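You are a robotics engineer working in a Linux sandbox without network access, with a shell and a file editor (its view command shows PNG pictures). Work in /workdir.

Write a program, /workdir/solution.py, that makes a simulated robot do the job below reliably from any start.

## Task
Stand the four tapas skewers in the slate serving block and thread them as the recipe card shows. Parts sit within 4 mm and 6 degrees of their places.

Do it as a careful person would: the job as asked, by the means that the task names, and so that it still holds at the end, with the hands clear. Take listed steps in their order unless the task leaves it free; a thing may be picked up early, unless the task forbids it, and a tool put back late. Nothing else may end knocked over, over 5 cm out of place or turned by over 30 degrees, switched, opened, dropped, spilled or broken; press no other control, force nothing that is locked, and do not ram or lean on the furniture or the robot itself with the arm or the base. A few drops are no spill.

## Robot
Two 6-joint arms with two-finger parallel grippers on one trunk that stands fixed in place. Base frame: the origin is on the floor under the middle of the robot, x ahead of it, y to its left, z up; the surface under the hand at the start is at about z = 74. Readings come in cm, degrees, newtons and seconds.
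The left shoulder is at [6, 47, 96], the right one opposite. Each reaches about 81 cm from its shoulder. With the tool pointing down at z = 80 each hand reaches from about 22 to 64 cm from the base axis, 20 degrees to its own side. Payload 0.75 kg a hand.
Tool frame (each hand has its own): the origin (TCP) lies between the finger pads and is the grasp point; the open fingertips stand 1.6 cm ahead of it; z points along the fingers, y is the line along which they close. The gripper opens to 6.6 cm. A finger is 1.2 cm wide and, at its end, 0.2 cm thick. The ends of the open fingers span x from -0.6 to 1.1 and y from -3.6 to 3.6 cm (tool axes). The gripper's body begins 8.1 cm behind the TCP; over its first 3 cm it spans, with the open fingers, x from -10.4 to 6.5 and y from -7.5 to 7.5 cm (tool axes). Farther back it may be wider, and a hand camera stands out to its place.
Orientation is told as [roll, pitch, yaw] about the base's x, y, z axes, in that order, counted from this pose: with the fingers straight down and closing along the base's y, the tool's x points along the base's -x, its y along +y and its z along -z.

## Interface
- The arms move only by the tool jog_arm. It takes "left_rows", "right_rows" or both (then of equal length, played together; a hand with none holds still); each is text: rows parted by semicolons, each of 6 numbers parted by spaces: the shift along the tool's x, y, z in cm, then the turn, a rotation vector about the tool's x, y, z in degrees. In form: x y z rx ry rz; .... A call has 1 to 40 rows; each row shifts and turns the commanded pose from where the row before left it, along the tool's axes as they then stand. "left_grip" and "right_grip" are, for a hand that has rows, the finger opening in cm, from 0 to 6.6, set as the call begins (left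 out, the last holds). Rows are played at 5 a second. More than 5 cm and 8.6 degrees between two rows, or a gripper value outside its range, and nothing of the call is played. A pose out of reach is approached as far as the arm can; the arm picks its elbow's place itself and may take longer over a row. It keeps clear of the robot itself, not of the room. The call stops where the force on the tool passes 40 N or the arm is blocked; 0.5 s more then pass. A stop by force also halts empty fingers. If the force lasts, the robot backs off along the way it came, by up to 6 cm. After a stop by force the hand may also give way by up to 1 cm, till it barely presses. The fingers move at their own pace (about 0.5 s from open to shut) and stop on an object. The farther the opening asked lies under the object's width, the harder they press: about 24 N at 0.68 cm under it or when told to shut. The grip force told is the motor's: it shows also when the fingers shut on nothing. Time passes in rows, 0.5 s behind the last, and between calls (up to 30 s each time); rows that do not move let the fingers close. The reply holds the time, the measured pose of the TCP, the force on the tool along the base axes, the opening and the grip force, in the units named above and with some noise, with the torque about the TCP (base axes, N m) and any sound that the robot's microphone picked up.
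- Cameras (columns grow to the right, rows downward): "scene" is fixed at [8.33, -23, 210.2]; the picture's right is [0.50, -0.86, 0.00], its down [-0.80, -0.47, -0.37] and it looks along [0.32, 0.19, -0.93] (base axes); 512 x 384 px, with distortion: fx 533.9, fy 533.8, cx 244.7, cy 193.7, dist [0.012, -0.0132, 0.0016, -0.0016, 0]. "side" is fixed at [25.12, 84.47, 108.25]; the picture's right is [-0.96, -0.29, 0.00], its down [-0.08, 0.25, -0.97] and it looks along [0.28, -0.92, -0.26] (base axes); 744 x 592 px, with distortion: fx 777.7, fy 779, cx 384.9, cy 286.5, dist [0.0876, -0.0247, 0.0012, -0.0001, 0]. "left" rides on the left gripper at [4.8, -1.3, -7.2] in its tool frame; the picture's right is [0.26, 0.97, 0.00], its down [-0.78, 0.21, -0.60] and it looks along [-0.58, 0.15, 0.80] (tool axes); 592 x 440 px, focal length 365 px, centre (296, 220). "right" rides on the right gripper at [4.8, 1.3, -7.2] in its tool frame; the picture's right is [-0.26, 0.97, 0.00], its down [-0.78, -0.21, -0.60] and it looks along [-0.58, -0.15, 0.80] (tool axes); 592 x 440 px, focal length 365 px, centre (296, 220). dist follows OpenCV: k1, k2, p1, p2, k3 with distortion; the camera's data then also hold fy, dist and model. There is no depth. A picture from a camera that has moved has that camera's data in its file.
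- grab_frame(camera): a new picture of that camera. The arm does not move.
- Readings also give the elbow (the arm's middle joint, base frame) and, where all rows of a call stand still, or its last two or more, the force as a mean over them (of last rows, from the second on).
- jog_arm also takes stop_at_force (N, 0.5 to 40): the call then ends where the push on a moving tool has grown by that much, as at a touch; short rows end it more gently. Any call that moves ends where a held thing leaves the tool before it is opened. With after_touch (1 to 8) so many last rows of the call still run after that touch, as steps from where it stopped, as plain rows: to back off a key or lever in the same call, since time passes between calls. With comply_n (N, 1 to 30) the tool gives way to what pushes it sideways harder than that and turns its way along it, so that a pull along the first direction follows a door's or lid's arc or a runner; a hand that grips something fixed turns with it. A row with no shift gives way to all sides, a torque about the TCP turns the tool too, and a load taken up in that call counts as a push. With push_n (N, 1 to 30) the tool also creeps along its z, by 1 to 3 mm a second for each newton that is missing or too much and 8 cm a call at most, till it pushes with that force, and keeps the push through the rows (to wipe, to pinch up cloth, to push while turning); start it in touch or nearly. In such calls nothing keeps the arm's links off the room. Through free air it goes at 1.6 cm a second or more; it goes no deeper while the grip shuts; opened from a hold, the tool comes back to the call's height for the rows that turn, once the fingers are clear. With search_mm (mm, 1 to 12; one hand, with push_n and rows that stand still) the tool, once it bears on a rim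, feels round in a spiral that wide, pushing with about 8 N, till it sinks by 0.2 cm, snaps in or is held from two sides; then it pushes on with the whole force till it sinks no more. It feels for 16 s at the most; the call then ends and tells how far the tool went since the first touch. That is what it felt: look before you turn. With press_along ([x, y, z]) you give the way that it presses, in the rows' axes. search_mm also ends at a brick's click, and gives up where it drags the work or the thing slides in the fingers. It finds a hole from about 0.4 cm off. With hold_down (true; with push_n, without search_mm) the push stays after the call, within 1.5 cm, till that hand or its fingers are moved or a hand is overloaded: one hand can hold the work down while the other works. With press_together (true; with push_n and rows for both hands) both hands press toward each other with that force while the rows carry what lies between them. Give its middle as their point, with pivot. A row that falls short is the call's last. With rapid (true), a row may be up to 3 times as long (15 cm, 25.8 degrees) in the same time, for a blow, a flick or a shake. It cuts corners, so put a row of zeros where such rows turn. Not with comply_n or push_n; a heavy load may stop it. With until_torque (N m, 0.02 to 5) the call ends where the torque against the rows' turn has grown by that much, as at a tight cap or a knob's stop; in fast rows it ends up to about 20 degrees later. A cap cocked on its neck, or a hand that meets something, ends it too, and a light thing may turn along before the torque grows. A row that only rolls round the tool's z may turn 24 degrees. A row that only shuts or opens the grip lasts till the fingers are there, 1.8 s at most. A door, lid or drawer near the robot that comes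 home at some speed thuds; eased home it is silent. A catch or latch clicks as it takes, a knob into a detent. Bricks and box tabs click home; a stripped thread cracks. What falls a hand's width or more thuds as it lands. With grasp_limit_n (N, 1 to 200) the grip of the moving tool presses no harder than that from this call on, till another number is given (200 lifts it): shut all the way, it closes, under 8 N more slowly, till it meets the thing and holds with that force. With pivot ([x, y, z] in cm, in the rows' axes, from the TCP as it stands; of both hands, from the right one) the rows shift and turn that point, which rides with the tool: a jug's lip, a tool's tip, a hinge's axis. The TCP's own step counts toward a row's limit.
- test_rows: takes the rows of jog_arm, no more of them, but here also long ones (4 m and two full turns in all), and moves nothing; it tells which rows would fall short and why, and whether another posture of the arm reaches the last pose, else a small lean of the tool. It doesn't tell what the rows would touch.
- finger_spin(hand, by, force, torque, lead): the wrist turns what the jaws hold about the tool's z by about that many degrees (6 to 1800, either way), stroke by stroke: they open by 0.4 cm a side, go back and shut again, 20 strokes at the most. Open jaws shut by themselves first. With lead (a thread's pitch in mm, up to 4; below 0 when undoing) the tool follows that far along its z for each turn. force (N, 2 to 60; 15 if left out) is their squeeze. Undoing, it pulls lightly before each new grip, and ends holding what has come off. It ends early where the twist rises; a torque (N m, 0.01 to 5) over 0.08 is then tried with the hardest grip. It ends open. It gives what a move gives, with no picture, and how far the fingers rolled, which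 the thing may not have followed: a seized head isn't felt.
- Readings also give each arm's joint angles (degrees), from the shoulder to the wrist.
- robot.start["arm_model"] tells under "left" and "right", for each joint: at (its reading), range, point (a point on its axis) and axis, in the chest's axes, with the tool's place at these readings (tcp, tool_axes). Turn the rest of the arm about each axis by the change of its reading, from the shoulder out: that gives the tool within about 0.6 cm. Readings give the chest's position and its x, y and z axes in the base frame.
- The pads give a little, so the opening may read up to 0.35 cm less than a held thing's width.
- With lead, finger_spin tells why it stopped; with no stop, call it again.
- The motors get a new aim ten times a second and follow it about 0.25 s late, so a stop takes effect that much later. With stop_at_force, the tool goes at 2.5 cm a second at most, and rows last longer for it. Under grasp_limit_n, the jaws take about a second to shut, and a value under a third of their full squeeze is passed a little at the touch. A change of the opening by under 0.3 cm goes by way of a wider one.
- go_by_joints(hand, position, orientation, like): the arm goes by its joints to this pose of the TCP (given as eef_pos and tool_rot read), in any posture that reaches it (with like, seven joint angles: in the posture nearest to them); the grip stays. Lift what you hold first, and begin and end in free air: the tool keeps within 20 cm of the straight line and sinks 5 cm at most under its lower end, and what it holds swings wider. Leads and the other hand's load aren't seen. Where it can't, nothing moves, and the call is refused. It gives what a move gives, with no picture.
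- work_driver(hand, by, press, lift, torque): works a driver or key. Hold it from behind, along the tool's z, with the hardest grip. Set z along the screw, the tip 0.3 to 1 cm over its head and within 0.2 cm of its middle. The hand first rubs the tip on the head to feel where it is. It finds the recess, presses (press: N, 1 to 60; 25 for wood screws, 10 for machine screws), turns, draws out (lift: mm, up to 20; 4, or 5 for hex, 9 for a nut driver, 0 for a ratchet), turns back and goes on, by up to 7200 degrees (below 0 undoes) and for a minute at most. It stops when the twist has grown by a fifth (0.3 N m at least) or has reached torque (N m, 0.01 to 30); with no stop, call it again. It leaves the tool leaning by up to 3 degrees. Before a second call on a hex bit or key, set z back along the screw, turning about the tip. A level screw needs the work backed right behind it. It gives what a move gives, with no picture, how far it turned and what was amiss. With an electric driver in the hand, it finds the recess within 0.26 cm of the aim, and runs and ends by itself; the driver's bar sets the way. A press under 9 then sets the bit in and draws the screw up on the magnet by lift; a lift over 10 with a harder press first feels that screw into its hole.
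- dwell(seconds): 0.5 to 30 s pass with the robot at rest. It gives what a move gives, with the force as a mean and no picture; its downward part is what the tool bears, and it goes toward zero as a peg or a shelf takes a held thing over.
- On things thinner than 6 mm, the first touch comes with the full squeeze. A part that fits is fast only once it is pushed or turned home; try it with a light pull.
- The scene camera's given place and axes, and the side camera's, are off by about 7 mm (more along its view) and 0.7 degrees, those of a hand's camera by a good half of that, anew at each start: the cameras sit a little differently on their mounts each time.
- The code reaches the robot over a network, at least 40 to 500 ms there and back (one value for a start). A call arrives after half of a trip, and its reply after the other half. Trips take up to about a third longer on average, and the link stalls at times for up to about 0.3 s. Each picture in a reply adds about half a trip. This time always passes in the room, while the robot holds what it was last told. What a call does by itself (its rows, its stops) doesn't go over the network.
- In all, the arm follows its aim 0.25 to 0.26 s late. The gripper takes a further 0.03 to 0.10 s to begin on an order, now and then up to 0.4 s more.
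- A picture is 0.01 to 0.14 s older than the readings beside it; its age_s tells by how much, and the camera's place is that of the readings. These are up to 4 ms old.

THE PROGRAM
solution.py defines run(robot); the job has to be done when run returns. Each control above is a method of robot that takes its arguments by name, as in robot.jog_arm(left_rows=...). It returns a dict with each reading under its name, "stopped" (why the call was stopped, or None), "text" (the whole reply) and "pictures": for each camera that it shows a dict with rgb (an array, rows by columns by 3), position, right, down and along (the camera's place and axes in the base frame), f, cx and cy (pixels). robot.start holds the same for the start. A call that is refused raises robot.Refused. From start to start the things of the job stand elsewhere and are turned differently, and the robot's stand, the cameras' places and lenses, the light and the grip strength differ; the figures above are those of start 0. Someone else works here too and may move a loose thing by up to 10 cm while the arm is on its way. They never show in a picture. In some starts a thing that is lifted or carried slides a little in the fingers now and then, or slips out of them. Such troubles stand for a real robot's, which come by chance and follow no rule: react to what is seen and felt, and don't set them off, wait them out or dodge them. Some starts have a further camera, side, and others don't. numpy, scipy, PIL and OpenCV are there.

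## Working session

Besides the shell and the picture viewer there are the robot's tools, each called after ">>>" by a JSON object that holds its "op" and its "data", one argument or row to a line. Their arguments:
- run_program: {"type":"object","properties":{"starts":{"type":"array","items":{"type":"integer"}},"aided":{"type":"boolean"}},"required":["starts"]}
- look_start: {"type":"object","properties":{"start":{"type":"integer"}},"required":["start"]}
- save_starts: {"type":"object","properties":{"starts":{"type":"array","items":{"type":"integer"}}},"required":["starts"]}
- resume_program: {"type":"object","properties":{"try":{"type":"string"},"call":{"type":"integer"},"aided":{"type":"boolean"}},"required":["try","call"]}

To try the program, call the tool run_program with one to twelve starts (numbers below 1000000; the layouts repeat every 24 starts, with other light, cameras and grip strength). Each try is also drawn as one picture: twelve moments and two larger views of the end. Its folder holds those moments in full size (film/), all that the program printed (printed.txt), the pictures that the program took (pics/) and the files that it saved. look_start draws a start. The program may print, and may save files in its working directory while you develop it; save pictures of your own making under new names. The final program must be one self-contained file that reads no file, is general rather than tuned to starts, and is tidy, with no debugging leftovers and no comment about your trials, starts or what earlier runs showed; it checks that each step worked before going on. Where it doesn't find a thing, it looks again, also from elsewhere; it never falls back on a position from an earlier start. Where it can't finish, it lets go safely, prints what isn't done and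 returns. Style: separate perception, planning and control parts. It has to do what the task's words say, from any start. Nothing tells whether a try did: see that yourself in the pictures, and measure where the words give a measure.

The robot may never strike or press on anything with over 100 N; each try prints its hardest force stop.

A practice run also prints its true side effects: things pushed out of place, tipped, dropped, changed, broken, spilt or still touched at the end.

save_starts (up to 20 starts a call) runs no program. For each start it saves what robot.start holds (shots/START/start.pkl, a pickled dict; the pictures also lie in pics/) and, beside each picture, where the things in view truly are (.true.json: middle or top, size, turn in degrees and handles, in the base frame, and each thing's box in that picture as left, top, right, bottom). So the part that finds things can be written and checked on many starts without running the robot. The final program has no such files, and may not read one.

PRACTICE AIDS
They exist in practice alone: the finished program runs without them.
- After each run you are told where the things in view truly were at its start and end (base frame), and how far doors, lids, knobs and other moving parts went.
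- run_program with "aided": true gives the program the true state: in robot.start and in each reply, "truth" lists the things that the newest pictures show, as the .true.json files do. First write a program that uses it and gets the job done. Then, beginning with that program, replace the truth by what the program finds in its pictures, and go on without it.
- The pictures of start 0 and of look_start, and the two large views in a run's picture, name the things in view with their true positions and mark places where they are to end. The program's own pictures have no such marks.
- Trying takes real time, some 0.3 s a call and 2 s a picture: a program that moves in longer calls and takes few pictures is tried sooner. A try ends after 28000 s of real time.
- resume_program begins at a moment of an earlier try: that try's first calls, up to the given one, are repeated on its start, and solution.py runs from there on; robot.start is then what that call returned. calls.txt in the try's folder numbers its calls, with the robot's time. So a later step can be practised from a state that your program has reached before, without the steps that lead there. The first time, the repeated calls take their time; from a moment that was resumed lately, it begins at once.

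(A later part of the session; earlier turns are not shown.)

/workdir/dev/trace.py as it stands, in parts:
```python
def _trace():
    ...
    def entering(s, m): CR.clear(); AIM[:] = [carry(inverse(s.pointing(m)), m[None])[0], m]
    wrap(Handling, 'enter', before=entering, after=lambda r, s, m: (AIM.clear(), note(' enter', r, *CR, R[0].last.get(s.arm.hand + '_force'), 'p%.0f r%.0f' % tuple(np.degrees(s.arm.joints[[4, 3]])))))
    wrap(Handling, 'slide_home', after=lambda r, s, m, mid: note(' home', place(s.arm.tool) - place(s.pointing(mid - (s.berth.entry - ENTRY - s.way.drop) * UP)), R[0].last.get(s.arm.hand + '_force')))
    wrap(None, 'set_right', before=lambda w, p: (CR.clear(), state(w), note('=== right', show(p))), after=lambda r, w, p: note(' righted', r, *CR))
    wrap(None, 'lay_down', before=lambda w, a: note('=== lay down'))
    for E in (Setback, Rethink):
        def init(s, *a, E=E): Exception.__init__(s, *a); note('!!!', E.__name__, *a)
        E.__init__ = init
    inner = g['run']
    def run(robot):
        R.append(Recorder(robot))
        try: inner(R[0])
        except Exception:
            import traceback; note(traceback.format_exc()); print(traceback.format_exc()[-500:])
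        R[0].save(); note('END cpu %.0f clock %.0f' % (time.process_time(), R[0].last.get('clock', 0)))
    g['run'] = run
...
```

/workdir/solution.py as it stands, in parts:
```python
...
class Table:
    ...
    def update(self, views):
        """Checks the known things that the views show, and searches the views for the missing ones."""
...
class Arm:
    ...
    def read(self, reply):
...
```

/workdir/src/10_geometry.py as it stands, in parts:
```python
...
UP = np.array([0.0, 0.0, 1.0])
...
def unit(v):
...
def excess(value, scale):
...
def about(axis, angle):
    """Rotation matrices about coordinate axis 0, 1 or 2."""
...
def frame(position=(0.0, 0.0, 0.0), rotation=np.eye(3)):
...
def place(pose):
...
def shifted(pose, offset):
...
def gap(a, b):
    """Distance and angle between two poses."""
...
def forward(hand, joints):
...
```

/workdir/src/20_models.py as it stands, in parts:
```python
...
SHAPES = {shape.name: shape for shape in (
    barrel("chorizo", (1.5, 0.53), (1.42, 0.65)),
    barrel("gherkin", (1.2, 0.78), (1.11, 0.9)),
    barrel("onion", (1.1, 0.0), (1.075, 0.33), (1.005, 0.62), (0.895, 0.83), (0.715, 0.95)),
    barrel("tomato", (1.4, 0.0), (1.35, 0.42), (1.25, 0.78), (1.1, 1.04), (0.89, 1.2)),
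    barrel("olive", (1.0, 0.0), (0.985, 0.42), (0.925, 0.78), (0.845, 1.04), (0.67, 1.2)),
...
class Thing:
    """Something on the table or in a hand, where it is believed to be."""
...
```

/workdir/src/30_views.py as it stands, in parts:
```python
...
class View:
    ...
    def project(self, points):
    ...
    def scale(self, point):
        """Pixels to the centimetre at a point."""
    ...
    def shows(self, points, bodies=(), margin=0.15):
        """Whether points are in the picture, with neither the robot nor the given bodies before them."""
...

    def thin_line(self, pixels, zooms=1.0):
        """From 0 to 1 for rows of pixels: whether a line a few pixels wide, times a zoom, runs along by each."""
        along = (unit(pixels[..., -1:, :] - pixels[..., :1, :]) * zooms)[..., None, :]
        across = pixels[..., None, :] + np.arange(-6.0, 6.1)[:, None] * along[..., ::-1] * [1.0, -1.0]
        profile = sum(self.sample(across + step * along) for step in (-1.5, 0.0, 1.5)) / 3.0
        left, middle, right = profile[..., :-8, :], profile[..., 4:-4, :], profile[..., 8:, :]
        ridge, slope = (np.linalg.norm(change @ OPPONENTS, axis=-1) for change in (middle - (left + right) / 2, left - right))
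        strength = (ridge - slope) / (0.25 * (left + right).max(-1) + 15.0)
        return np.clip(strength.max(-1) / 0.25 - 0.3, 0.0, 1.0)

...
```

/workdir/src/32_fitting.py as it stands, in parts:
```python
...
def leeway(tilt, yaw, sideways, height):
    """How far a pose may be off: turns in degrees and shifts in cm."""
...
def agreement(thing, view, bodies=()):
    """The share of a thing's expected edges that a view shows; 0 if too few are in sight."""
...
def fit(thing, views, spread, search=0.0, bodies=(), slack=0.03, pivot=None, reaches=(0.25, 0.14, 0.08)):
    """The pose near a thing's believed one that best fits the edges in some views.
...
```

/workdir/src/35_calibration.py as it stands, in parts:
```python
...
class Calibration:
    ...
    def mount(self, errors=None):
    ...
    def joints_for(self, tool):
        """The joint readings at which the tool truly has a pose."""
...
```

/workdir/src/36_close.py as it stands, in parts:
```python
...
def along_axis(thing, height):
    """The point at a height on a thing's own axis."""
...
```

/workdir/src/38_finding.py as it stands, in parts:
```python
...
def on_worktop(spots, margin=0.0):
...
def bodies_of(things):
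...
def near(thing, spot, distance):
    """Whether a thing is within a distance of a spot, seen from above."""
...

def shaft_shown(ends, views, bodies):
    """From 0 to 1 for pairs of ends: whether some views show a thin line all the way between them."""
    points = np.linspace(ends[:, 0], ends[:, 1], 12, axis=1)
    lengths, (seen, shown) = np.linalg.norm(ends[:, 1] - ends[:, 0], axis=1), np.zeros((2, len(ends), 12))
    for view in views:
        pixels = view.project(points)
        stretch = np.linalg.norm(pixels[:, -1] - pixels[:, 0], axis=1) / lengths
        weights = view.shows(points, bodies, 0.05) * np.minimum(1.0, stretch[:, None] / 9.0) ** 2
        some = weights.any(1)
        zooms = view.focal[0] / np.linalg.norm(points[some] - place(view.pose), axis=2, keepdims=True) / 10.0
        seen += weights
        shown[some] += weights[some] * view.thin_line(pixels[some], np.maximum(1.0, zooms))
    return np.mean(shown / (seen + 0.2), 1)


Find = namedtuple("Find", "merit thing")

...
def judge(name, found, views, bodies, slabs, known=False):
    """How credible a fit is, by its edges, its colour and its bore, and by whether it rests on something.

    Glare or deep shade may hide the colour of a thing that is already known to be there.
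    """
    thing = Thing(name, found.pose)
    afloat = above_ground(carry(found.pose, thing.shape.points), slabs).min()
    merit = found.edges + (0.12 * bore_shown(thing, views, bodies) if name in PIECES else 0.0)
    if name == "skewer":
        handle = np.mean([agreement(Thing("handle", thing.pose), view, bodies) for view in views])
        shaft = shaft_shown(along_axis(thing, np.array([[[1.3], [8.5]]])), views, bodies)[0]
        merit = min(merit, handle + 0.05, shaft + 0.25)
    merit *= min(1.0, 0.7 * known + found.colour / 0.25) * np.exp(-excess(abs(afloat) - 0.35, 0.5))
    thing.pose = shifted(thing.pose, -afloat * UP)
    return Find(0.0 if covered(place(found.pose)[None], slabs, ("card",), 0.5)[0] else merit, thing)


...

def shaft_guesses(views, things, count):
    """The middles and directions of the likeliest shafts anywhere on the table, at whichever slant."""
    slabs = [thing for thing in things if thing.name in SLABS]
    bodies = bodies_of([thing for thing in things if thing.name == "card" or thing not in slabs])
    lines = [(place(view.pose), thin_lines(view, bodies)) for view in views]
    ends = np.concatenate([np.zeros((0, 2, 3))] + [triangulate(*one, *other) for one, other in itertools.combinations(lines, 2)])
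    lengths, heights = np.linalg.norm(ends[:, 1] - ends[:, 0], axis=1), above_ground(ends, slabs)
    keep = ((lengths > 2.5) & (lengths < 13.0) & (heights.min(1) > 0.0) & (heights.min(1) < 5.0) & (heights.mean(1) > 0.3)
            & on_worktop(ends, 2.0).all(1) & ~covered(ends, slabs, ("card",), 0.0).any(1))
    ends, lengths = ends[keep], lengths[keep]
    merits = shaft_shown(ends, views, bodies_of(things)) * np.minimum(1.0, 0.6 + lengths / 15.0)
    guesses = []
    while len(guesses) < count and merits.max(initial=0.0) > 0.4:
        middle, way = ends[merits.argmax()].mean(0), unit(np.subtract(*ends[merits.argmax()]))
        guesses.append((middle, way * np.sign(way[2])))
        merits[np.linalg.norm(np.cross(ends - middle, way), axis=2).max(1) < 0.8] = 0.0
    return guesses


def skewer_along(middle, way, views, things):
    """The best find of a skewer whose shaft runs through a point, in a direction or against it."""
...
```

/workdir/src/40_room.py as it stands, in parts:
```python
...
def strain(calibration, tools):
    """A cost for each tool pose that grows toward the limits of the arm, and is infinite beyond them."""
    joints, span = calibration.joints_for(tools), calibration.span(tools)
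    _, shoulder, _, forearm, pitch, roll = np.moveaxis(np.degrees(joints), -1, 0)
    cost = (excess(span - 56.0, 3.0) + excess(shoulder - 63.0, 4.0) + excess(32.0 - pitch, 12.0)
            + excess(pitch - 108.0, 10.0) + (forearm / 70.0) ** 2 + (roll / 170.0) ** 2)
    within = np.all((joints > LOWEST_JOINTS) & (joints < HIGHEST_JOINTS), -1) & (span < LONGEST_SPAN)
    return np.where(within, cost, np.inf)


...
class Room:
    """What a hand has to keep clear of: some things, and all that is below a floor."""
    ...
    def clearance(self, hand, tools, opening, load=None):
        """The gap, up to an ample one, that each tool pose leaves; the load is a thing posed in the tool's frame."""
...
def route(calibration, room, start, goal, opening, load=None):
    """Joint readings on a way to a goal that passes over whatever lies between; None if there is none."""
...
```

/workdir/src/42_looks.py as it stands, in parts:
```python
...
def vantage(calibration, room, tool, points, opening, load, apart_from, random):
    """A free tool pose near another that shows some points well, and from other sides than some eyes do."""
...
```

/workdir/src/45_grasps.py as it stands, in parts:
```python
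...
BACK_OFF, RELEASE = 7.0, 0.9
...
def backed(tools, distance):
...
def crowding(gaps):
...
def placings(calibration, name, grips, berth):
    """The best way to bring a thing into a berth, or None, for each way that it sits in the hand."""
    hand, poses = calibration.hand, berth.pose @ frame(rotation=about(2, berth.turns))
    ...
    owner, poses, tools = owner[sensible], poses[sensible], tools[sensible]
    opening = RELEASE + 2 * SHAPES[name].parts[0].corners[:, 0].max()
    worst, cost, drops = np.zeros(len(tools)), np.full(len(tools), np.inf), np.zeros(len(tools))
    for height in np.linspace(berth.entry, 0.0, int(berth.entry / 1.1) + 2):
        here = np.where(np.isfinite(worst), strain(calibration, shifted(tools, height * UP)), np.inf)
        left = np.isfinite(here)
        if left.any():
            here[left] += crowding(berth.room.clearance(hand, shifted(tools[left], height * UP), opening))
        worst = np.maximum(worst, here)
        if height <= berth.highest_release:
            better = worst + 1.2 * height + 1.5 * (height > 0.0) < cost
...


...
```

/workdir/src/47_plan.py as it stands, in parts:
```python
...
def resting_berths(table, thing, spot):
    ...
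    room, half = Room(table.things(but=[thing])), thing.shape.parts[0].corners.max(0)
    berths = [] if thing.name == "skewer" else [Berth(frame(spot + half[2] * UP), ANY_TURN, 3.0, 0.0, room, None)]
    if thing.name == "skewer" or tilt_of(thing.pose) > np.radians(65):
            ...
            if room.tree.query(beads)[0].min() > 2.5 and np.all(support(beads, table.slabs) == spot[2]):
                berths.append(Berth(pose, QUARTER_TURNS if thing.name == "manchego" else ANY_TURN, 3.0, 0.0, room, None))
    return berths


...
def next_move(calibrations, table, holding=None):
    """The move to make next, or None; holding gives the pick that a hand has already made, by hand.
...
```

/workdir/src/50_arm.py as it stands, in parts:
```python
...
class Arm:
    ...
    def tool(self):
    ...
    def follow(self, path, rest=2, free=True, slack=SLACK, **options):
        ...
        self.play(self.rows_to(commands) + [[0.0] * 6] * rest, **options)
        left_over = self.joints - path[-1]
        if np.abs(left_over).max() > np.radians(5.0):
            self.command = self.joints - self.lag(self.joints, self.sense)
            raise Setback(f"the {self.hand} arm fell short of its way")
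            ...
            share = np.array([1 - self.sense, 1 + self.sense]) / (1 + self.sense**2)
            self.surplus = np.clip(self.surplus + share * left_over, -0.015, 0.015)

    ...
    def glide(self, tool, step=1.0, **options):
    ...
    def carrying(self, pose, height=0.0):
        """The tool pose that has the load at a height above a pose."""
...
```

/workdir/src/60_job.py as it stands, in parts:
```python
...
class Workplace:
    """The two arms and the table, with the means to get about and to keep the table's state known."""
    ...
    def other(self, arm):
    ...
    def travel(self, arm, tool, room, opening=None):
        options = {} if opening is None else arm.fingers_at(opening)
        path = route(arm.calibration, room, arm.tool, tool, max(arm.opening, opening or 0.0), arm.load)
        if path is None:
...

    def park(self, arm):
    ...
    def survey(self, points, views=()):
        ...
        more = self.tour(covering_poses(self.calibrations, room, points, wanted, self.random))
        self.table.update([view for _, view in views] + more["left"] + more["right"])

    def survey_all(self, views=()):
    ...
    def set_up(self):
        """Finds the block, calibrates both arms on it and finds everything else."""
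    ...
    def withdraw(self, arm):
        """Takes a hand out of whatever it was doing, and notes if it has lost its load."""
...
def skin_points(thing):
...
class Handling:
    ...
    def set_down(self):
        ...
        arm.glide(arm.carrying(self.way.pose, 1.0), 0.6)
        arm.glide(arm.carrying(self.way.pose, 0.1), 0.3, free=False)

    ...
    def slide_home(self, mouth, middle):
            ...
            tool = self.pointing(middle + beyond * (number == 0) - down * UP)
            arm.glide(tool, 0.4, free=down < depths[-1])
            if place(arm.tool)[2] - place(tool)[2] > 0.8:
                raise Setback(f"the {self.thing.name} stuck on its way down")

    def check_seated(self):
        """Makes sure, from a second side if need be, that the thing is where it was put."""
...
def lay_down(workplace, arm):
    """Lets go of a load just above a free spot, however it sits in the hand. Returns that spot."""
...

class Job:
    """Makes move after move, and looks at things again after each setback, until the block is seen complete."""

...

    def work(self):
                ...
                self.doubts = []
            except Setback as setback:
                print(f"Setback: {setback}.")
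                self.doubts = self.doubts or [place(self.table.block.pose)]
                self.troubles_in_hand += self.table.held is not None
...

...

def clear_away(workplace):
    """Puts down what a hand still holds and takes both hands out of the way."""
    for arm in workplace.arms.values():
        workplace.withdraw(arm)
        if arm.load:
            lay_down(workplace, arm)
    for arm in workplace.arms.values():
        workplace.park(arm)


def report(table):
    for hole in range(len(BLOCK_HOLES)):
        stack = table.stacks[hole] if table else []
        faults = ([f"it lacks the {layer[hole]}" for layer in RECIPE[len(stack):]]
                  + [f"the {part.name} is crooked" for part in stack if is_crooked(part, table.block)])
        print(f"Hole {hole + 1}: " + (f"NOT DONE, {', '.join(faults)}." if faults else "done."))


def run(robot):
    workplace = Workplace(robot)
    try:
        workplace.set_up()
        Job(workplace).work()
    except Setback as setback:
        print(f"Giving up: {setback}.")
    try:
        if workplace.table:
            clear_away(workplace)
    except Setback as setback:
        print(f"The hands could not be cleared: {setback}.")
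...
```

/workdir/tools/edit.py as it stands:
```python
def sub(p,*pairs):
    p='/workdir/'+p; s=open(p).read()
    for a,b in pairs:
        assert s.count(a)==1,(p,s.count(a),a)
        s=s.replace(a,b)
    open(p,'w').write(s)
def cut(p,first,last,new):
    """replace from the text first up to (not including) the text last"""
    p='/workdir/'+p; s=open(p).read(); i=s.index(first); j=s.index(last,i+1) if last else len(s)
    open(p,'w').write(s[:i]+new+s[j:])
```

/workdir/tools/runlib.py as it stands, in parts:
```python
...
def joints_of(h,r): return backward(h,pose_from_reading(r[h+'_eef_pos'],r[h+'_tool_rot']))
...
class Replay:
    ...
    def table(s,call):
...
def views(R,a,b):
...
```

```bash
cd /workdir; cat > tools/_a.py <<'EOF'
from runlib import *
import re
for run in ['018_start39','019_start24','017_start24','017_start32','017_start36','017_start39','020_start24','020_start36','020_start39']:
    R=Replay(run)
    for l in open(R.run+'/notes.txt'):
        m=re.match(r'(\d+)  follow ([\d.]+) skewer \[(.*?)\] t(\d+) h(-?\d+) d \[.*\] (\d)',l)
        if not m or int(m[4])<50: continue
        k=int(m[1]); n=int(m[6]); t=R.table(k); V=views(R,k-12,k)[-n:]
        p=np.array(m[3].split(),float); tl,h=np.radians([int(m[4]),int(m[5])])
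        things=[x for x in t.things() if not(x.name=='skewer' and near(x,p,5))]; bod=bodies_of([x for x in things if near(x,p,x.shape.extent+12)])
        th=Thing('skewer',frame(p,about(2,h)@about(1,np.pi/2)))
        f=fit(th,V,leeway(3,5,.5,.2),.8,bod); th.pose=f.pose
        print(run,k,m[2],'| edges %.2f handle %.2f shaft %.2f col %.2f -> %.2f'%(f.edges,np.mean([agreement(Thing('handle',f.pose),v,bod) for v in V]),shaft_shown(along_axis(th,np.array([[[1.3],[8.5]]])),V,bod)[0],f.colour,judge('skewer',f,V,bod,t.slabs).merit),[round(v.scale(p)) for v in V])
R=Replay('018_start39')
for a,b in ((313,327),(328,341),(356,403),(404,454),(455,504)):
    t=R.table(b); V=views(R,a,b); things=[x for x in t.things() if not(x.name=='skewer' and x in t.loose)]
    F=[skewer_along(*g,V,things) for g in shaft_guesses(V,things,10)]
    print(a,b,len(V),[('%.2f'%f.merit,place(f.thing.pose).round(1)) for f in F if f.thing])
EOF
./py tools/_a.py
```

```text
018_start39 137 0.71 | edges 0.69 handle 0.82 shaft 0.83 col 0.73 -> 0.69 [26]
018_start39 139 0.72 | edges 0.73 handle 0.59 shaft 0.84 col 0.80 -> 0.64 [26, 24]
018_start39 144 0.75 | edges 0.78 handle 0.75 shaft 0.16 col 0.81 -> 0.41 [26, 26]
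018_start39 204 0.64 | edges 0.63 handle 0.89 shaft 0.80 col 0.68 -> 0.63 [29]
018_start39 206 0.68 | edges 0.65 handle 0.75 shaft 0.78 col 0.82 -> 0.65 [29, 26]
018_start39 211 0.67 | edges 0.85 handle 0.67 shaft 0.08 col 0.78 -> 0.33 [25, 26]
018_start39 258 0.78 | edges 0.79 handle 0.86 shaft 0.21 col 0.70 -> 0.46 [29]
018_start39 260 0.65 | edges 0.73 handle 0.64 shaft 0.29 col 0.71 -> 0.54 [29, 25]
018_start39 264 0.72 | edges 0.75 handle 0.70 shaft 0.21 col 0.75 -> 0.46 [26, 25]
018_start39 331 0.03 | edges 0.43 handle 0.21 shaft 0.42 col 0.36 -> 0.26 [23, 25]
018_start39 341 0.20 | edges 0.61 handle 0.27 shaft 0.50 col 0.54 -> 0.31 [12, 11, 12]
018_start39 345 0.26 | edges 0.51 handle 0.37 shaft 0.00 col 0.14 -> 0.11 [24, 24]
018_start39 355 0.29 | edges 0.38 handle 0.35 shaft 0.61 col 0.65 -> 0.36 [13, 10, 12]
018_start39 509 0.71 | edges 0.86 handle 0.70 shaft 0.67 col 0.63 -> 0.75 [21, 25]
018_start39 525 0.86 | edges 0.86 handle 0.97 shaft 0.28 col 0.57 -> 0.53 [30]
018_start39 533 0.56 | edges 0.80 handle 0.55 shaft 0.91 col 0.62 -> 0.60 [11, 12, 12]
018_start39 539 0.65 | edges 0.75 handle 0.66 shaft 0.81 col 0.64 -> 0.71 [22, 25]
019_start24 332 0.69 | edges 0.72 handle 0.68 shaft 0.86 col 0.71 -> 0.72 [25, 24]
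019_start24 405 0.77 | edges 0.74 handle 0.78 shaft 0.28 col 0.89 -> 0.53 [28]
019_start24 407 0.73 | edges 0.74 handle 0.73 shaft 0.37 col 0.85 -> 0.62 [28, 26]
019_start24 411 0.68 | edges 0.75 handle 0.74 shaft 0.85 col 0.75 -> 0.75 [24, 24]
017_start24 156 0.74 | edges 0.70 handle 0.93 shaft 0.59 col 0.92 -> 0.70 [29]
017_start24 158 0.82 | edges 0.82 handle 0.91 shaft 0.41 col 0.84 -> 0.66 [29, 24]
017_start24 162 0.69 | edges 0.65 handle 0.80 shaft 0.91 col 0.76 -> 0.64 [24, 24]
017_start32 158 0.63 | edges 0.73 handle 0.78 shaft 0.83 col 0.73 -> 0.69 [21, 24]
017_start36 165 0.72 | edges 0.78 handle 0.92 shaft 0.39 col 0.92 -> 0.64 [29]
017_start36 167 0.74 | edges 0.76 handle 0.80 shaft 0.38 col 0.90 -> 0.63 [29, 26]
017_start36 172 0.65 | edges 0.75 handle 0.76 shaft 0.50 col 0.79 -> 0.75 [24, 25]
017_start36 232 0.68 | edges 0.67 handle 0.87 shaft 0.83 col 0.80 -> 0.67 [28]
017_start36 234 0.65 | edges 0.67 handle 0.76 shaft 0.88 col 0.74 -> 0.67 [28, 24]
017_start36 239 0.83 | edges 0.88 handle 0.83 shaft 0.17 col 0.87 -> 0.42 [26, 25]
017_start36 289 0.95 | edges 0.95 handle 0.97 shaft 0.07 col 0.63 -> 0.32 [40]
017_start36 293 0.71 | edges 0.76 handle 0.70 shaft 0.78 col 0.75 -> 0.75 [23, 25]
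017_start36 357 0.88 | edges 0.88 handle 0.91 shaft 0.15 col 0.93 -> 0.40 [27]
017_start36 361 0.78 | edges 0.82 handle 0.79 shaft 0.84 col 0.74 -> 0.82 [28, 26]
017_start36 404 0.88 | edges 0.87 handle 0.92 shaft 0.24 col 0.86 -> 0.49 [30]
017_start36 408 0.76 | edges 0.76 handle 0.85 shaft 0.75 col 0.77 -> 0.76 [24, 26]
017_start39 145 0.86 | edges 0.87 handle 0.89 shaft 0.69 col 0.87 -> 0.87 [34]
017_start39 149 0.60 | edges 0.82 handle 0.57 shaft 0.86 col 0.66 -> 0.62 [26, 25]
017_start39 208 0.65 | edges 0.63 handle 0.79 shaft 0.37 col 0.78 -> 0.62 [23, 25]
017_start39 224 0.85 | edges 0.85 handle 0.94 shaft 0.31 col 0.80 -> 0.56 [29]
017_start39 229 0.79 | edges 0.82 handle 0.75 shaft 0.07 col 0.80 -> 0.32 [27, 25]
017_start39 269 0.79 | edges 0.80 handle 0.91 shaft 0.07 col 0.68 -> 0.32 [29]
017_start39 273 0.72 | edges 0.79 handle 0.74 shaft 0.89 col 0.74 -> 0.79 [23, 25]
017_start39 342 0.74 | edges 0.86 handle 0.80 shaft 0.77 col 0.94 -> 0.85 [28]
017_start39 344 0.76 | edges 0.75 handle 0.77 shaft 0.87 col 0.77 -> 0.75 [28, 25]
017_start39 348 0.68 | edges 0.68 handle 0.77 shaft 0.88 col 0.71 -> 0.68 [24, 25]
017_start39 447 0.69 | edges 0.68 handle 0.90 shaft 0.76 col 0.76 -> 0.68 [26]
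017_start39 449 0.64 | edges 0.64 handle 0.66 shaft 0.85 col 0.70 -> 0.64 [26, 22]
017_start39 454 0.81 | edges 0.87 handle 0.81 shaft 0.04 col 0.75 -> 0.29 [30, 25]
017_start39 523 0.69 | edges 0.82 handle 0.69 shaft 0.64 col 0.84 -> 0.74 [26, 25]
017_start39 550 0.07 | edges 0.35 handle 0.39 shaft 0.22 col 0.15 -> 0.16 [28, 25]
017_start39 560 0.22 | edges 0.46 handle 0.21 shaft 0.48 col 0.56 -> 0.24 [13, 12, 11]
017_start39 564 0.59 | edges 0.69 handle 0.65 shaft 0.76 col 0.87 -> 0.69 [23, 25]
017_start39 580 0.87 | edges 0.87 handle 0.92 shaft 0.68 col 0.85 -> 0.87 [29]
017_start39 585 0.72 | edges 0.79 handle 0.71 shaft 0.34 col 0.69 -> 0.59 [25, 25]
020_start36 127 0.74 | edges 0.74 handle 0.88 shaft 0.49 col 0.76 -> 0.74 [27]
020_start36 129 0.70 | edges 0.72 handle 0.70 shaft 0.88 col 0.82 -> 0.72 [27, 23]
020_start36 134 0.24 | edges 0.41 handle 0.37 shaft 0.07 col 0.90 -> 0.09 [26, 26]
020_start36 145 0.20 | edges 0.19 handle 0.36 shaft 0.00 col 0.86 -> 0.19 [9, 12, 13]
020_start36 150 0.86 | edges 0.91 handle 0.85 shaft 0.36 col 0.64 -> 0.61 [27, 25]
020_start39 129 0.77 | edges 0.67 handle 0.81 shaft 0.83 col 0.86 -> 0.67 [25]
020_start39 131 0.69 | edges 0.79 handle 0.71 shaft 0.83 col 0.81 -> 0.76 [25, 24]
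020_start39 136 0.77 | edges 0.84 handle 0.80 shaft 0.10 col 0.78 -> 0.35 [26, 25]
020_start39 217 0.00 | edges 0.34 handle 0.20 shaft 0.04 col 0.58 -> 0.25 [11, 14, 10]
020_start39 268 0.80 | edges 0.83 handle 0.22 shaft 0.77 col 0.28 -> 0.27 [13, 10, 19, 8]
020_start39 272 0.78 | edges 0.74 handle 0.70 shaft 0.61 col 0.59 -> 0.74 [24, 25]
020_start39 288 0.89 | edges 0.88 handle 0.95 shaft 0.59 col 0.74 -> 0.84 [27]
020_start39 293 0.74 | edges 0.77 handle 0.76 shaft 0.88 col 0.75 -> 0.77 [22, 25]
020_start39 329 0.88 | edges 0.91 handle 0.87 shaft 0.80 col 0.39 -> 0.91 [24, 25]
020_start39 345 0.81 | edges 0.82 handle 0.97 shaft 0.28 col 0.77 -> 0.53 [31]
020_start39 350 0.77 | edges 0.84 handle 0.80 shaft 0.16 col 0.84 -> 0.41 [25, 25]
313 327 3 [('0.71', array([ 51.3, -23.5,  75.9])), ('0.65', array([ 51.3, -23.6,  76. ])), ('0.72', array([ 51.3, -23.5,  75.9]))]
328 341 5 [('0.62', array([ 51.3, -23.6,  75.9])), ('0.42', array([ 56.4, -29. ,  75.6])), ('0.36', array([ 56.2, -29.2,  75.7])), ('0.35', array([ 56.7, -28.3,  75.6])), ('0.35', array([ 50.7, -29. ,  75.2]))]
356 403 23 [('0.44', array([ 45.3, -29. ,  75.1])), ('0.11', array([ 34.9, -63.6,  74.7])), ('0.00', array([ 54.7, -60.4,  74.8])), ('0.04', array([ 44.1, -63.6,  74.7])), ('0.34', array([ 49.4, -61.6,  74.7])), ('0.21', array([ 40. , -61.4,  74.7])), ('0.70', array([ 51.3, -23.5,  75.9]))]
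404 454 24 [('0.59', array([ 51.3, -23.6,  75.9])), ('0.07', array([ 50.4, -67.2,  76.9])), ('0.38', array([ 49.9, -29.4,  75.3])), ('0.25', array([ 57.8, -29.6,  76.5]))]
455 504 24 [('0.41', array([ 44.5, -67.6,  74.7])), ('0.76', array([ 51.3, -23.6,  75.9])), ('0.18', array([ 43.2, -67.4,  74.7])), ('0.77', array([ 51.3, -23.5,  75.9])), ('0.00', array([ 42.2, -66.9,  74.7])), ('0.53', array([ 46.5, -64.7,  74.7])), ('0.43', array([ 55.1, -60.3,  74.7]))]
```

```bash
cd /workdir; cat > tools/_e.py <<'EOF'
from edit import *
sub('src/30_views.py',('''    def thin_line(self, pixels, zooms=1.0):
        """From 0 to 1 for rows of pixels: whether a line a few pixels wide, times a zoom, runs along by each."""
        along = (unit(pixels[..., -1:, :] - pixels[..., :1, :]) * zooms)[..., None, :]
''','''    def thin_line(self, pixels):
        """From 0 to 1 for rows of pixels: whether a line a few pixels wide runs along the row by each."""
        along = unit(pixels[..., -1:, :] - pixels[..., :1, :])[..., None, :]
'''))
cut('src/38_finding.py','def shaft_shown(','Find = namedtuple','')
sub('src/38_finding.py',('''        handle = np.mean([agreement(Thing("handle", thing.pose), view, bodies) for view in views])
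        shaft = shaft_shown(along_axis(thing, np.array([[[1.3], [8.5]]])), views, bodies)[0]
        merit = min(merit, handle + 0.05, shaft + 0.25)
''','''        merit = 0.47 * (merit + np.mean([agreement(Thing("handle", thing.pose), view, bodies) for view in views]))
'''),("on_worktop(ends, 2.0)","on_worktop(ends, (2.0, 12.0))"),
("def shaft_guesses(",'''def shaft_shown(ends, views, bodies):
    """From 0 to 1 for pairs of ends: whether some views show a thin line all the way between them."""
    points = np.linspace(ends[:, 0], ends[:, 1], 12, axis=1)
    lengths, (seen, shown) = np.linalg.norm(ends[:, 1] - ends[:, 0], axis=1), np.zeros((2, len(ends), 12))
    for view in views:
        pixels = view.project(points)
        stretch = np.linalg.norm(pixels[:, -1] - pixels[:, 0], axis=1) / lengths
        weights = view.shows(points, bodies, 0.05) * np.minimum(1.0, stretch[:, None] / 9.0) ** 2
        some = weights.any(1)
        seen += weights
        shown[some] += weights[some] * view.thin_line(pixels[some])
    return np.mean(shown / (seen + 0.2), 1)


def shaft_guesses('''))
# A: clearance also with the fingers closed
sub('src/45_grasps.py',('''    opening = RELEASE + 2 * SHAPES[name].parts[0].corners[:, 0].max()
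''','''    width = 2 * SHAPES[name].parts[0].corners[:, 0].max()
'''),('''        left = np.isfinite(here)
        if left.any():
            here[left] += crowding(berth.room.clearance(hand, shifted(tools[left], height * UP), opening))
''','''        left = np.isfinite(here)
        if left.any():
            here[left] += crowding(np.minimum(*(berth.room.clearance(hand, shifted(tools[left], height * UP), opening)
                                                for opening in (width, width + RELEASE))))
'''),("np.linspace(berth.entry, 0.0, int(berth.entry / 1.1) + 2):","np.append(np.linspace(berth.entry, 0.4, int(berth.entry / 1.2) + 2), 0.0):"))
sub('src/47_plan.py',("ANY_TURN, 3.0, 0.0, room, None)]","ANY_TURN, 3.0, 0.4, room, None)]"),("ANY_TURN, 3.0, 0.0, room, None))","ANY_TURN, 3.0, 0.4, room, None))"))
sub('src/40_room.py',("excess(32.0 - pitch, 12.0)","excess(32.0 - pitch, 10.0)"))
sub('src/50_arm.py',('''        left_over = self.joints - path[-1]
        if np.abs(left_over).max() > np.radians(5.0):
''','''        distance, angle = gap(forward(self.hand, self.joints), forward(self.hand, path[-1]))
        if distance > 3.5 or angle > np.radians(7.0):
'''),("share * left_over,","share * (self.joints - path[-1]),"))
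sub('src/60_job.py',("arm.carrying(self.way.pose, 0.1), 0.3","arm.carrying(self.way.pose, 0.1 + self.way.drop), 0.3"),
('''            arm.glide(tool, 0.4, free=down < depths[-1])
            if place(arm.tool)[2] - place(tool)[2] > 0.8:
''','''            arm.glide(tool, 0.4, free=down < depths[-1])
            if place(arm.tool)[2] - place(tool)[2] > 0.5:
                arm.glide(tool, 0.4, free=False)
            if place(arm.tool)[2] - place(tool)[2] > 0.8:
'''))
EOF
python3 tools/_e.py; cat tools/t_plan.py; sed -n 222,234p runs/018_start39/notes.txt | cut -c1-200
```

```text
from lib import *
def layout(s):
    st=start(s); T=truethings(truth(s)); run=f'/workdir/runs/010_start{s}'
    cal={h:Calibration(h,inverse(pose_from_reading(st[h+'_eef_pos'],st[h+'_tool_rot']))@camera_pose(st['pictures'][h]),View(st['pictures'][h])) for h in HANDS}
    b=[x for x in T if x.name=='block'][0]; sk=[x for x in T if x.name=='skewer']; sk.sort(key=lambda t:t.pose[0,3]+.1*t.pose[1,3]); d=place(sk[-1].pose)-place(sk[0].pose)
    if b.pose[1,0]>0: b.pose=b.pose@frame(rotation=about(2,np.pi))
    c=np.mean([place(x.pose) for x in sk],0); c[2]=74; rack=Thing('rack',frame(c,about(2,heading_of(d))))
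    if os.path.exists(run+'/slabs.pkl'):
        S=[Thing(*x) for x in pickle.load(open(run+'/slabs.pkl','rb'))]; F=[b,rack]+[x for x in S if x.name in('card','board')]; P=[Thing(*x) for x in pickle.load(open(run+'/pieces.pkl','rb'))]
        for x in F: x.pose[2,3]=TABLE
    else:
        v=View(st['pictures']['scene']); v.wood=table_tone([v])
        F=[b,rack,Thing('card',slab_guesses([v],'card',1)[0])]+[Thing('board',p) for p in slab_guesses([v],'board',2)]; P=[x for x in T if x.name in PIECES]
        for p in P: p.pose=p.pose@frame(rotation=about(1,np.radians(p.tilt)))
        F=[f for f in F if f.name!='board' or not any(covered(place(p.pose)[None],[f],('board',),.8)[0] and p.pose[2,3]<75.4 for p in P+[b,rack])]
    for p in P: p.pose=shifted(p.pose,-np.clip(above_ground(carry(p.pose,p.shape.points),F).min(),-.4,.4)*UP)
    t=Table(F); t.unsure=set(); t.loose=sk+P
    if t.missing()['tomato']:
        x=Thing('tomato',frame()); sp,_=free_spots(t,x); x.pose=frame(sp[np.linalg.norm(sp-[40,-35,74],axis=1).argmin()]+1.2*UP); t.loose.append(x)
    return cal,t
def play(s):
    cal,t=layout(s); t0=time.time(); out=f'{s}:'
    for k in range(30):
        if not t.open_holes(): break
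        m=next_move(cal,t)
        if m is None: out+=' STUCK %s %s'%(t.open_holes(),[(x.name,place(x.pose)[:2].round()) for x in t.loose if x.name in [t.next_on(h).name for h in t.open_holes()]]); break
        src='*' if m.thing not in t.loose else ''
        out+=' %s%s%s%s'%(m.thing.name[:2],src,m.hand[0].upper(),'_' if m.berth.hole is None else m.berth.hole)+('(%.0f)'%m.cost if m.cost>7 else '')+('d%.0f'%m.way.drop if m.way.drop>1.5 else '')
        t.take(m.thing); t.put(m.way.pose,m.berth.hole)
    print(out,'t%.0f'%(time.time()-t0),flush=True)
if __name__=='__main__':
    L=[int(x) for x in sys.argv[2:]] or range(24)
    for s in L[int(sys.argv[1])::2]: play(s)
517  held 0.92 [ 0.39 -0.01  1.44] moved 0.30 0.3 axis [-1.   -0.   -0.08] w 1.25
519  held 0.93 [ 0.42 -0.02  1.42] moved 0.03 0.7 axis [-1.   -0.   -0.08] w 1.25
525  follow 0.86 skewer [ 26.14 -13.93  74.71] t88 h89 d [0.14 0.07 0.02] 1
525 === left skewer [ 26.14 -13.93  74.71] t88 h89 -> 0 cost 6.3 lean 35 drop 0.0 open 3.5
526 !!! Setback the left arm found no free way
533  follow 0.87 tomato [36.87 -9.83 75.23] t2 h0 d [ 0.03 -0.07 -0.  ] 3
533  follow 0.84 onion [ 43.65 -24.83  76.18] t2 h0 d [ 0.09 -0.04  0.02] 2
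533  follow 0.78 gherkin [ 38.06 -33.51  74.91] t0 h0 d [ 0.11 -0.14 -0.  ] 2
533  follow 0.83 tomato [ 39.14 -19.07  75.22] t1 h0 d [ 0.06 -0.11  0.02] 3
533  follow 0.56 skewer [ 26.04 -13.96  74.69] t89 h90 d [-0.1  -0.03 -0.02] 3
533 update 3 views; missing {} stacks [0, 1, 1, 1] blk [59.41  8.07 74.  ] ['skewer [ 26.04 -13.96  74.69] t89 h90']
533 === left skewer [ 26.04 -13.96  74.69] t89 h90 -> 0 cost 7.0 lean 40 drop 0.0 open 3.8
539  follow 0.65 skewer [ 26.07 -13.74  74.69] t90 h90 d [ 0.03  0.22 -0.01] 2
```

```bash
cd /workdir; cat > tools/_a.py <<'EOF'
from runlib import *
R=Replay('018_start39'); t=R.table(525); cal=R.cal['left']
print([(k,R.C[k][0],list(R.C[k][1])[:1]) for k in range(523,529)])
q=joints_of('left',R.C[526][2]); st=cal.tool(q); print(np.degrees(q),place(st))
m=next_move(R.cal,t); print(m.hand,m.cost); hover=backed(m.pick.tool,BACK_OFF); room=Room(t.things()); print(np.degrees(cal.joints_for(hover)))
for seed in range(30):
    v=vantage(cal,room,hover,skin_points(m.thing),m.pick.opening,None,[place(hover@cal.mount())],np.random.default_rng(seed))
    r=route(cal,room,st,v,6.6)
    if r is None:
        print(seed,np.degrees(cal.joints_for(v)),place(v),room.clearance('left',v[None],6.6),room.clearance('left',v[None],m.pick.opening))
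EOF
./py tools/_a.py
```

```text
[(523, 'jog_arm', ['right_rows']), (524, 'jog_arm', ['right_rows']), (525, 'grab_frame', ['camera']), (526, 'jog_arm', ['right_rows']), (527, 'jog_arm', ['left_rows']), (528, 'grab_frame', ['camera'])]
[-14.34 -31.16  33.66  -3.48  89.54 -15.62] [ 24.53  42.07 103.68]
left 6.3211034348262665
[-64.13  41.42  -8.5  -34.7   29.46  48.88]
0 [-75.89  42.31 -14.69   2.37  33.56  -7.33] [ 20.4  -12.34  82.96] [-2.35] [1.62]
1 [-68.32  43.58 -14.48 -41.22  34.03  38.49] [ 21.01 -13.06  83.31] [-1.93] [2.14]
3 [-71.4   49.6  -30.66 -15.88  52.45  19.07] [ 21.   -13.02  82.64] [-1.42] [2.12]
5 [-73.08  40.79 -13.77 -10.    35.72  13.22] [ 20.79 -11.41  83.63] [-1.46] [2.46]
8 [-69.73  46.84 -28.4  -23.07  52.14  26.73] [ 20.93 -12.94  84.76] [-1.18] [2.5]
9 [-72.79  38.32  -8.21  -9.14  32.04   5.43] [20.96 -9.89 83.31] [-0.79] [2.25]
11 [-68.44  49.03 -29.49 -30.33  52.78  23.96] [ 20.56 -13.33  83.74] [-3.21] [1.83]
13 [-69.37  52.52 -37.84 -23.17  61.89  21.21] [ 20.68 -13.05  83.49] [-3.42] [2.5]
19 [-69.64  41.95 -11.79 -35.93  32.25  32.22] [ 20.39 -12.23  83.07] [-4.23] [1.78]
20 [-75.38  39.89 -11.07   2.65  33.67  -2.42] [ 20.64 -10.77  83.21] [-1.3] [1.76]
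23 [-71.37  44.5  -19.2  -17.83  39.46  25.96] [ 21.15 -12.47  82.78] [-0.37] [1.72]
24 [-74.69  37.27  -8.02   0.08  32.64  -9.39] [20.66 -9.89 84.15] [-1.36] [2.5]
25 [-70.01  43.67 -18.75 -28.26  37.79  21.64] [ 20.97 -13.43  84.31] [-1.83] [2.5]
28 [-73.33  45.94 -25.17  -8.18  46.21  12.26] [ 21.08 -12.93  83.7 ] [-0.39] [2.5]
```

```bash
cd /workdir; cat > tools/_e.py <<'EOF'
from edit import *
sub('src/60_job.py',("max(arm.opening, opening or 0.0), arm.load)","opening or arm.opening, arm.load)"))
EOF
python3 tools/_e.py; (./py tools/t_plan.py 0 > /tmp/p0.txt 2>&1 & ./py tools/t_plan.py 1 > /tmp/p1.txt 2>&1; wait); sort -n /tmp/p0.txt /tmp/p1.txt
```

```text
0: skR1(11) skR2 skR3 skL0(10) ghR1(9) chR2 ghR3 chL0 onR3 maL2 onL1 maL0 toR1 toR3 olL2 olL0 t11
1: skR0(9) skR1 skR2 skR3 chR0(13)d4 chL2(11) ghR1 ghR3 maL_(20) maR0(12)d2 onR1 maL_(11) maR2 onR3 olL2(11) olL_(16) olR0(8) toR1 toR3 t30
2: skR0 skL3(7) skL2 skL1 ghR_(9) ghL3(10)d2 chL2 ghR_(13) ghL1 chL0 onR1(10) onR_(15) onL3(7) maL2(8) maL0 toR1(10) toR_(15) toL3 olL2 olL0 t25
3: skR0 skR1 skR2 skR3 ghR1 ghR3 chL2 chL0 onR3 maL2 onL1 maL0 toR1 toR3 olL2 olL0 t32
4: skR1(7) skR2 skR3 skL0 chL2 ghR3 ghL1 chL0 onR1 maL2 onR3 maL0 toR1 olL2 toR3 olL0 t20
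5: maR_(21) skR0(10) skR1 skR2 skR3 ghR1 chR2 ghR3 chL0 maR2 onR3 onL1 maL0 toR1 olL2 toR3 olL0 t28
6: skR3 skR2 skR1 skR0 ghR3 chL2 chL0 ghR1 onR3 maL2 maL0 onR1 toL3 olL2 olL0 toR1 t40
7: skR0 skR1 skR2 skR3 ghR1 chL0 chR2 ghR3 maL2 onR1 maL0 onR3 olL2 toR1 olL0 toR3 t27
8: skR0 skR1 skR2 skR3 chL0 ghR1 chR2 ghR3 maL2(12)d2 maL0 onR1 onR3 olL2 olL0 toR1 toR3 t38
9: skR3 skR2(10) skR1 skR0 ghR3 ghR1 chR0 chL2 onR3 onR1 maR0 maL2 toR3 toR1 olL2 olL0 t32
10: skR0 skR1 skR2 skR3 chL0 ghR1 chR2 ghR3 maL_(9) maL0 onR1 maL_(19) maR2 onR3 olL0 toR1 olL2 toR3 t31
11: skR0 skR1 skR2 skR3 chL0 ghR1 chR2(9) ghR3 maL0 onR1 maR2 onR3 olL0 toR1 olR2(7) toR3 t29
12: skR1 skR_(19) skL0 skR2 skR3 ghR1(9) chL0 chL2 ghR3 onR1 maL0 maL2 onR3 olL0 olL2 toL1 toR3 t19
13: onL_(13) skR0(7) skR1 skR2 skR3 ghR1 chL2 chL0 ghR3 onL1 maL2 maL0 onR3 toR1 olL2 olL0 toR3 t26
14: skR0 skR1 skR2 skR3 chL0 ghR1 chR2 ghR3 maL0 onR1 maR2 onR3 olL2(8) olL0 toR1 toR3 t25
15: skL3(21) skR_(19) skL2 skR_(19) skL1 skR_(19) skL0 ghR3(16)d2 ghR_(10) ghL1 chL2(7) chL0 onR3(14) onR1(10) maL2 maL0 toR_(8) toL1 toR_(16) toL3(9) olL2 olL0 t45
16: skR0 skR1 skR2 skR3 chR0 ghR1 chR2 ghR3 maL_(8) maR0 onR1 maL_(20) maR2 onR3 olL0 toR1 olR2 toR3 t40
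17: skR3 skR2 skR1 skR0 ghR3 ghR1 chL2 chL0 onR3 onR1 maL2 maL0 toR3 toR1 olL2 olL0 t44
18: skR3 skR2 skR1 skR0 chL2(8) chL0 ghR3 ghR1 maL0 onR3 maR2 onR1 olL0 toR3 olR2 toR1 t24
19: onL_(16) skR1 skR2 skR3 skL0 chL2 ghL1 ghR3 chL0 onL1 maL2 onR3 maL0 olL2 toL1 toR3 olL0 t26
20: skR0 skR1 skR2 skR3 chL0 ghR1 chL2 ghR3 maL0 onR1 maL2 onR3 olR0 toR1 olL2 toR3 t19
21: skR3 skR2 skR1 skR0 ghR3 chL2 ghR1 chL0 onR3 maL2 onR1 maL0 toR3 olL2 toR1 olL0 t24
22: skR3 skR2 skR1 skR0 ghR1(7) ghL3 chL2 chL0 onR1 onL3 maL2 maL0 toR3 toR1 olL2 olL0 t33
23: skR1 skR2 skR3 skL0(10) chL2 ghR3 ghL1 chL0 onR1 maL2 onR3 maL0 toR1(10) olL2 toR3 olL0 t28
```

```bash
cd /workdir; cat tools/build.py; cat tools/check.py; python3 tools/build.py; python3 - <<'EOF'
import ast,re,collections
s=open('/workdir/solution.py').read(); t=ast.parse(s)
words=collections.Counter(re.findall(r'[A-Za-z_]\w*',s))
defs=[]
for n in ast.walk(t):
    if isinstance(n,(ast.FunctionDef,ast.ClassDef)): defs.append(n.name)
    if isinstance(n,ast.Name) and isinstance(n.ctx,ast.Store): defs.append(n.id)
    if isinstance(n,ast.Attribute) and isinstance(n.ctx,ast.Store): defs.append(n.attr)
print([d for d in set(defs) if words[d]<2])
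for f in ast.walk(t):
    if isinstance(f,ast.FunctionDef):
        st={n.id for n in ast.walk(f) if isinstance(n,ast.Name) and isinstance(n.ctx,ast.Store)}|{a.arg for a in f.args.args}
        ld={n.id for n in ast.walk(f) if isinstance(n,ast.Name) and isinstance(n.ctx,ast.Load)}
        if st-ld-{'_','self'}: print(f.name,st-ld)
L=s.split('\n'); print(len(L),collections.Counter(len(l)//5*5 for l in L if len(l)>110))
EOF
grep -h '!!!' runs/01[6-9]*/notes.txt runs/020*/notes.txt | cut -d' ' -f3- | cut -c1-80| sort | uniq -c | sort -rn
```

```text
import glob,sys
def source(extra=(),upto='99'):
    fs=[f for f in sorted(glob.glob('/workdir/src/*.py')) if f.split('/')[-1][:2]<=upto]
    return ''.join(open(f).read() for f in fs+list(extra))
if __name__=='__main__':
    open('/workdir/solution.py','w').write(source(sys.argv[1:]))
from runlib import *
H={'skewer':7.5,'chorizo':6.05,'manchego':7.7,'olive':9.9,'gherkin':6.3,'onion':8.15,'tomato':10.3}
for run in sorted(glob.glob('/workdir/runs/%s_*'%sys.argv[1])):
    C=pickle.load(open(run+'/calls.pkl','rb')); T=[c[2]['truth'] for c in C if not isinstance(c[2],str) and c[2].get('truth')]
    last={}
    for tr in T[::-1][:60]:
        for x in tr:
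            if not any(k[0]==x['name'] and np.linalg.norm(np.subtract(k[1],x['centre']))<1.5 for k in last) and sum(k[0]==x['name'] for k in last)<(4 if 'skewer' in x['name'] else 1 if 'block' in x['name'] or 'tomato' in x['name'] else 2): last[(x['name'],tuple(x['centre']))]=x
    L=list(last.values()); b=[x for x in L if 'block' in x['name']][0]; d=np.array([np.cos(np.radians(b['yaw'])),np.sin(np.radians(b['yaw'])),0]); d=-d if d[1]>0 else d
    worst=(0,''); wt=(0,''); wy=0
    for x in L:
        n=SHORT[x['name']]
        if n=='block': continue
        hs=[h for h in range(4) if n in [l[h] for l in RECIPE]]
        e=min(np.linalg.norm(np.array(b['centre'])+d*BLOCK_HOLES[h]+(H[n]-1.7)*UP-x['centre']) for h in hs)
        worst=max(worst,(e,n)); wt=max(wt,(min(x['tilt'],180-x['tilt']),n))
        if n=='manchego': wy=max(wy,abs(np.degrees(off_square(np.radians(x['yaw']-b['yaw'])))))
    F=[np.linalg.norm(c[2][h+'_force']) for c in C if not isinstance(c[2],str) and 'left_force' in c[2] for h in HANDS]
    N=open(run+'/notes.txt').read()
    print(run[14:],len(L),'off %.2f %s'%worst,'tilt %d %s'%wt,'yaw %.0f'%wy,'maxF %.0f'%max(F),'enterF',N.count('enter False'),'setb',N.count('Setback'),'reth',N.count('Rethink'),'righted',N.count('righted True'),N.split('END')[-1].strip())
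['run']
2594 Counter({110: 47, 115: 25, 120: 17, 125: 6})
     26 Rethink
      5 Setback the gherkin stuck on its way down
      4 Setback the skewer is not where it was
      2 Setback the skewer does not go into its place
      2 Setback the right arm fell short of its way
      2 Setback the gherkin has moved
      1 Setback the right arm was stopped: stopped in row 13 (right hand): the held thin
      1 Setback the onion is not where it was
      1 Setback the onion has moved
      1 Setback the left arm was stopped: stopped in row 40 (left hand): the held thing 
      1 Setback the left arm found no free way
      1 Setback the left arm fell short of its way
      1 Setback the chorizo is not where it was
```

```bash
cd /workdir; cat > tools/_e.py <<'EOF'
from edit import *
sub('src/60_job.py',('''        self.table.update([view for _, view in views] + more["left"] + more["right"])
''','''        views = [view for _, view in views] + more["left"] + more["right"]
        if views:
            self.table.update(views)
'''),
('''            except Setback as setback:
                print(f"Setback: {setback}.")
''','''            except TROUBLES as setback:
                print(f"Setback: {setback}.")
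'''),
('''class Job:
''','''# Pictures that leave nothing to reckon with are a setback like any other.
TROUBLES = (Setback, ValueError, IndexError)


class Job:
'''))
cut('src/60_job.py','def clear_away(','def report(','''def clear_away(workplace):
    """Puts down what a hand still holds and takes both hands out of the way."""
    for _ in range(3):
        try:
            for arm in workplace.arms.values():
                workplace.withdraw(arm)
                if arm.load:
                    lay_down(workplace, arm)
            for arm in workplace.arms.values():
                workplace.park(arm)
            return
        except TROUBLES as setback:
            print(f"Setback while clearing away: {setback}.")
    print("NOT DONE: the hands are not clear.")


''')
cut('src/60_job.py','def run(robot):',None,'''def run(robot):
    workplace = Workplace(robot)
    try:
        workplace.set_up()
        Job(workplace).work()
    except TROUBLES as setback:
        print(f"Giving up: {setback}.")
    if workplace.table:
        clear_away(workplace)
    report(workplace.table)
''')
sub('dev/trace.py',("    inner = g['run']\n","    g['TROUBLES'] = (Setback,)\n    inner = g['run']\n"))
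EOF
python3 tools/_e.py && python3 tools/build.py dev/record.py dev/trace.py && python3 -c "import ast;ast.parse(open('solution.py').read());print('ok')" && tail -5 solution.py
```

```text
ok
        except Exception:
            import traceback; note(traceback.format_exc()); print(traceback.format_exc()[-500:])
        R[0].save(); note('END cpu %.0f clock %.0f' % (time.process_time(), R[0].last.get('clock', 0)))
    g['run'] = run
_trace()
```

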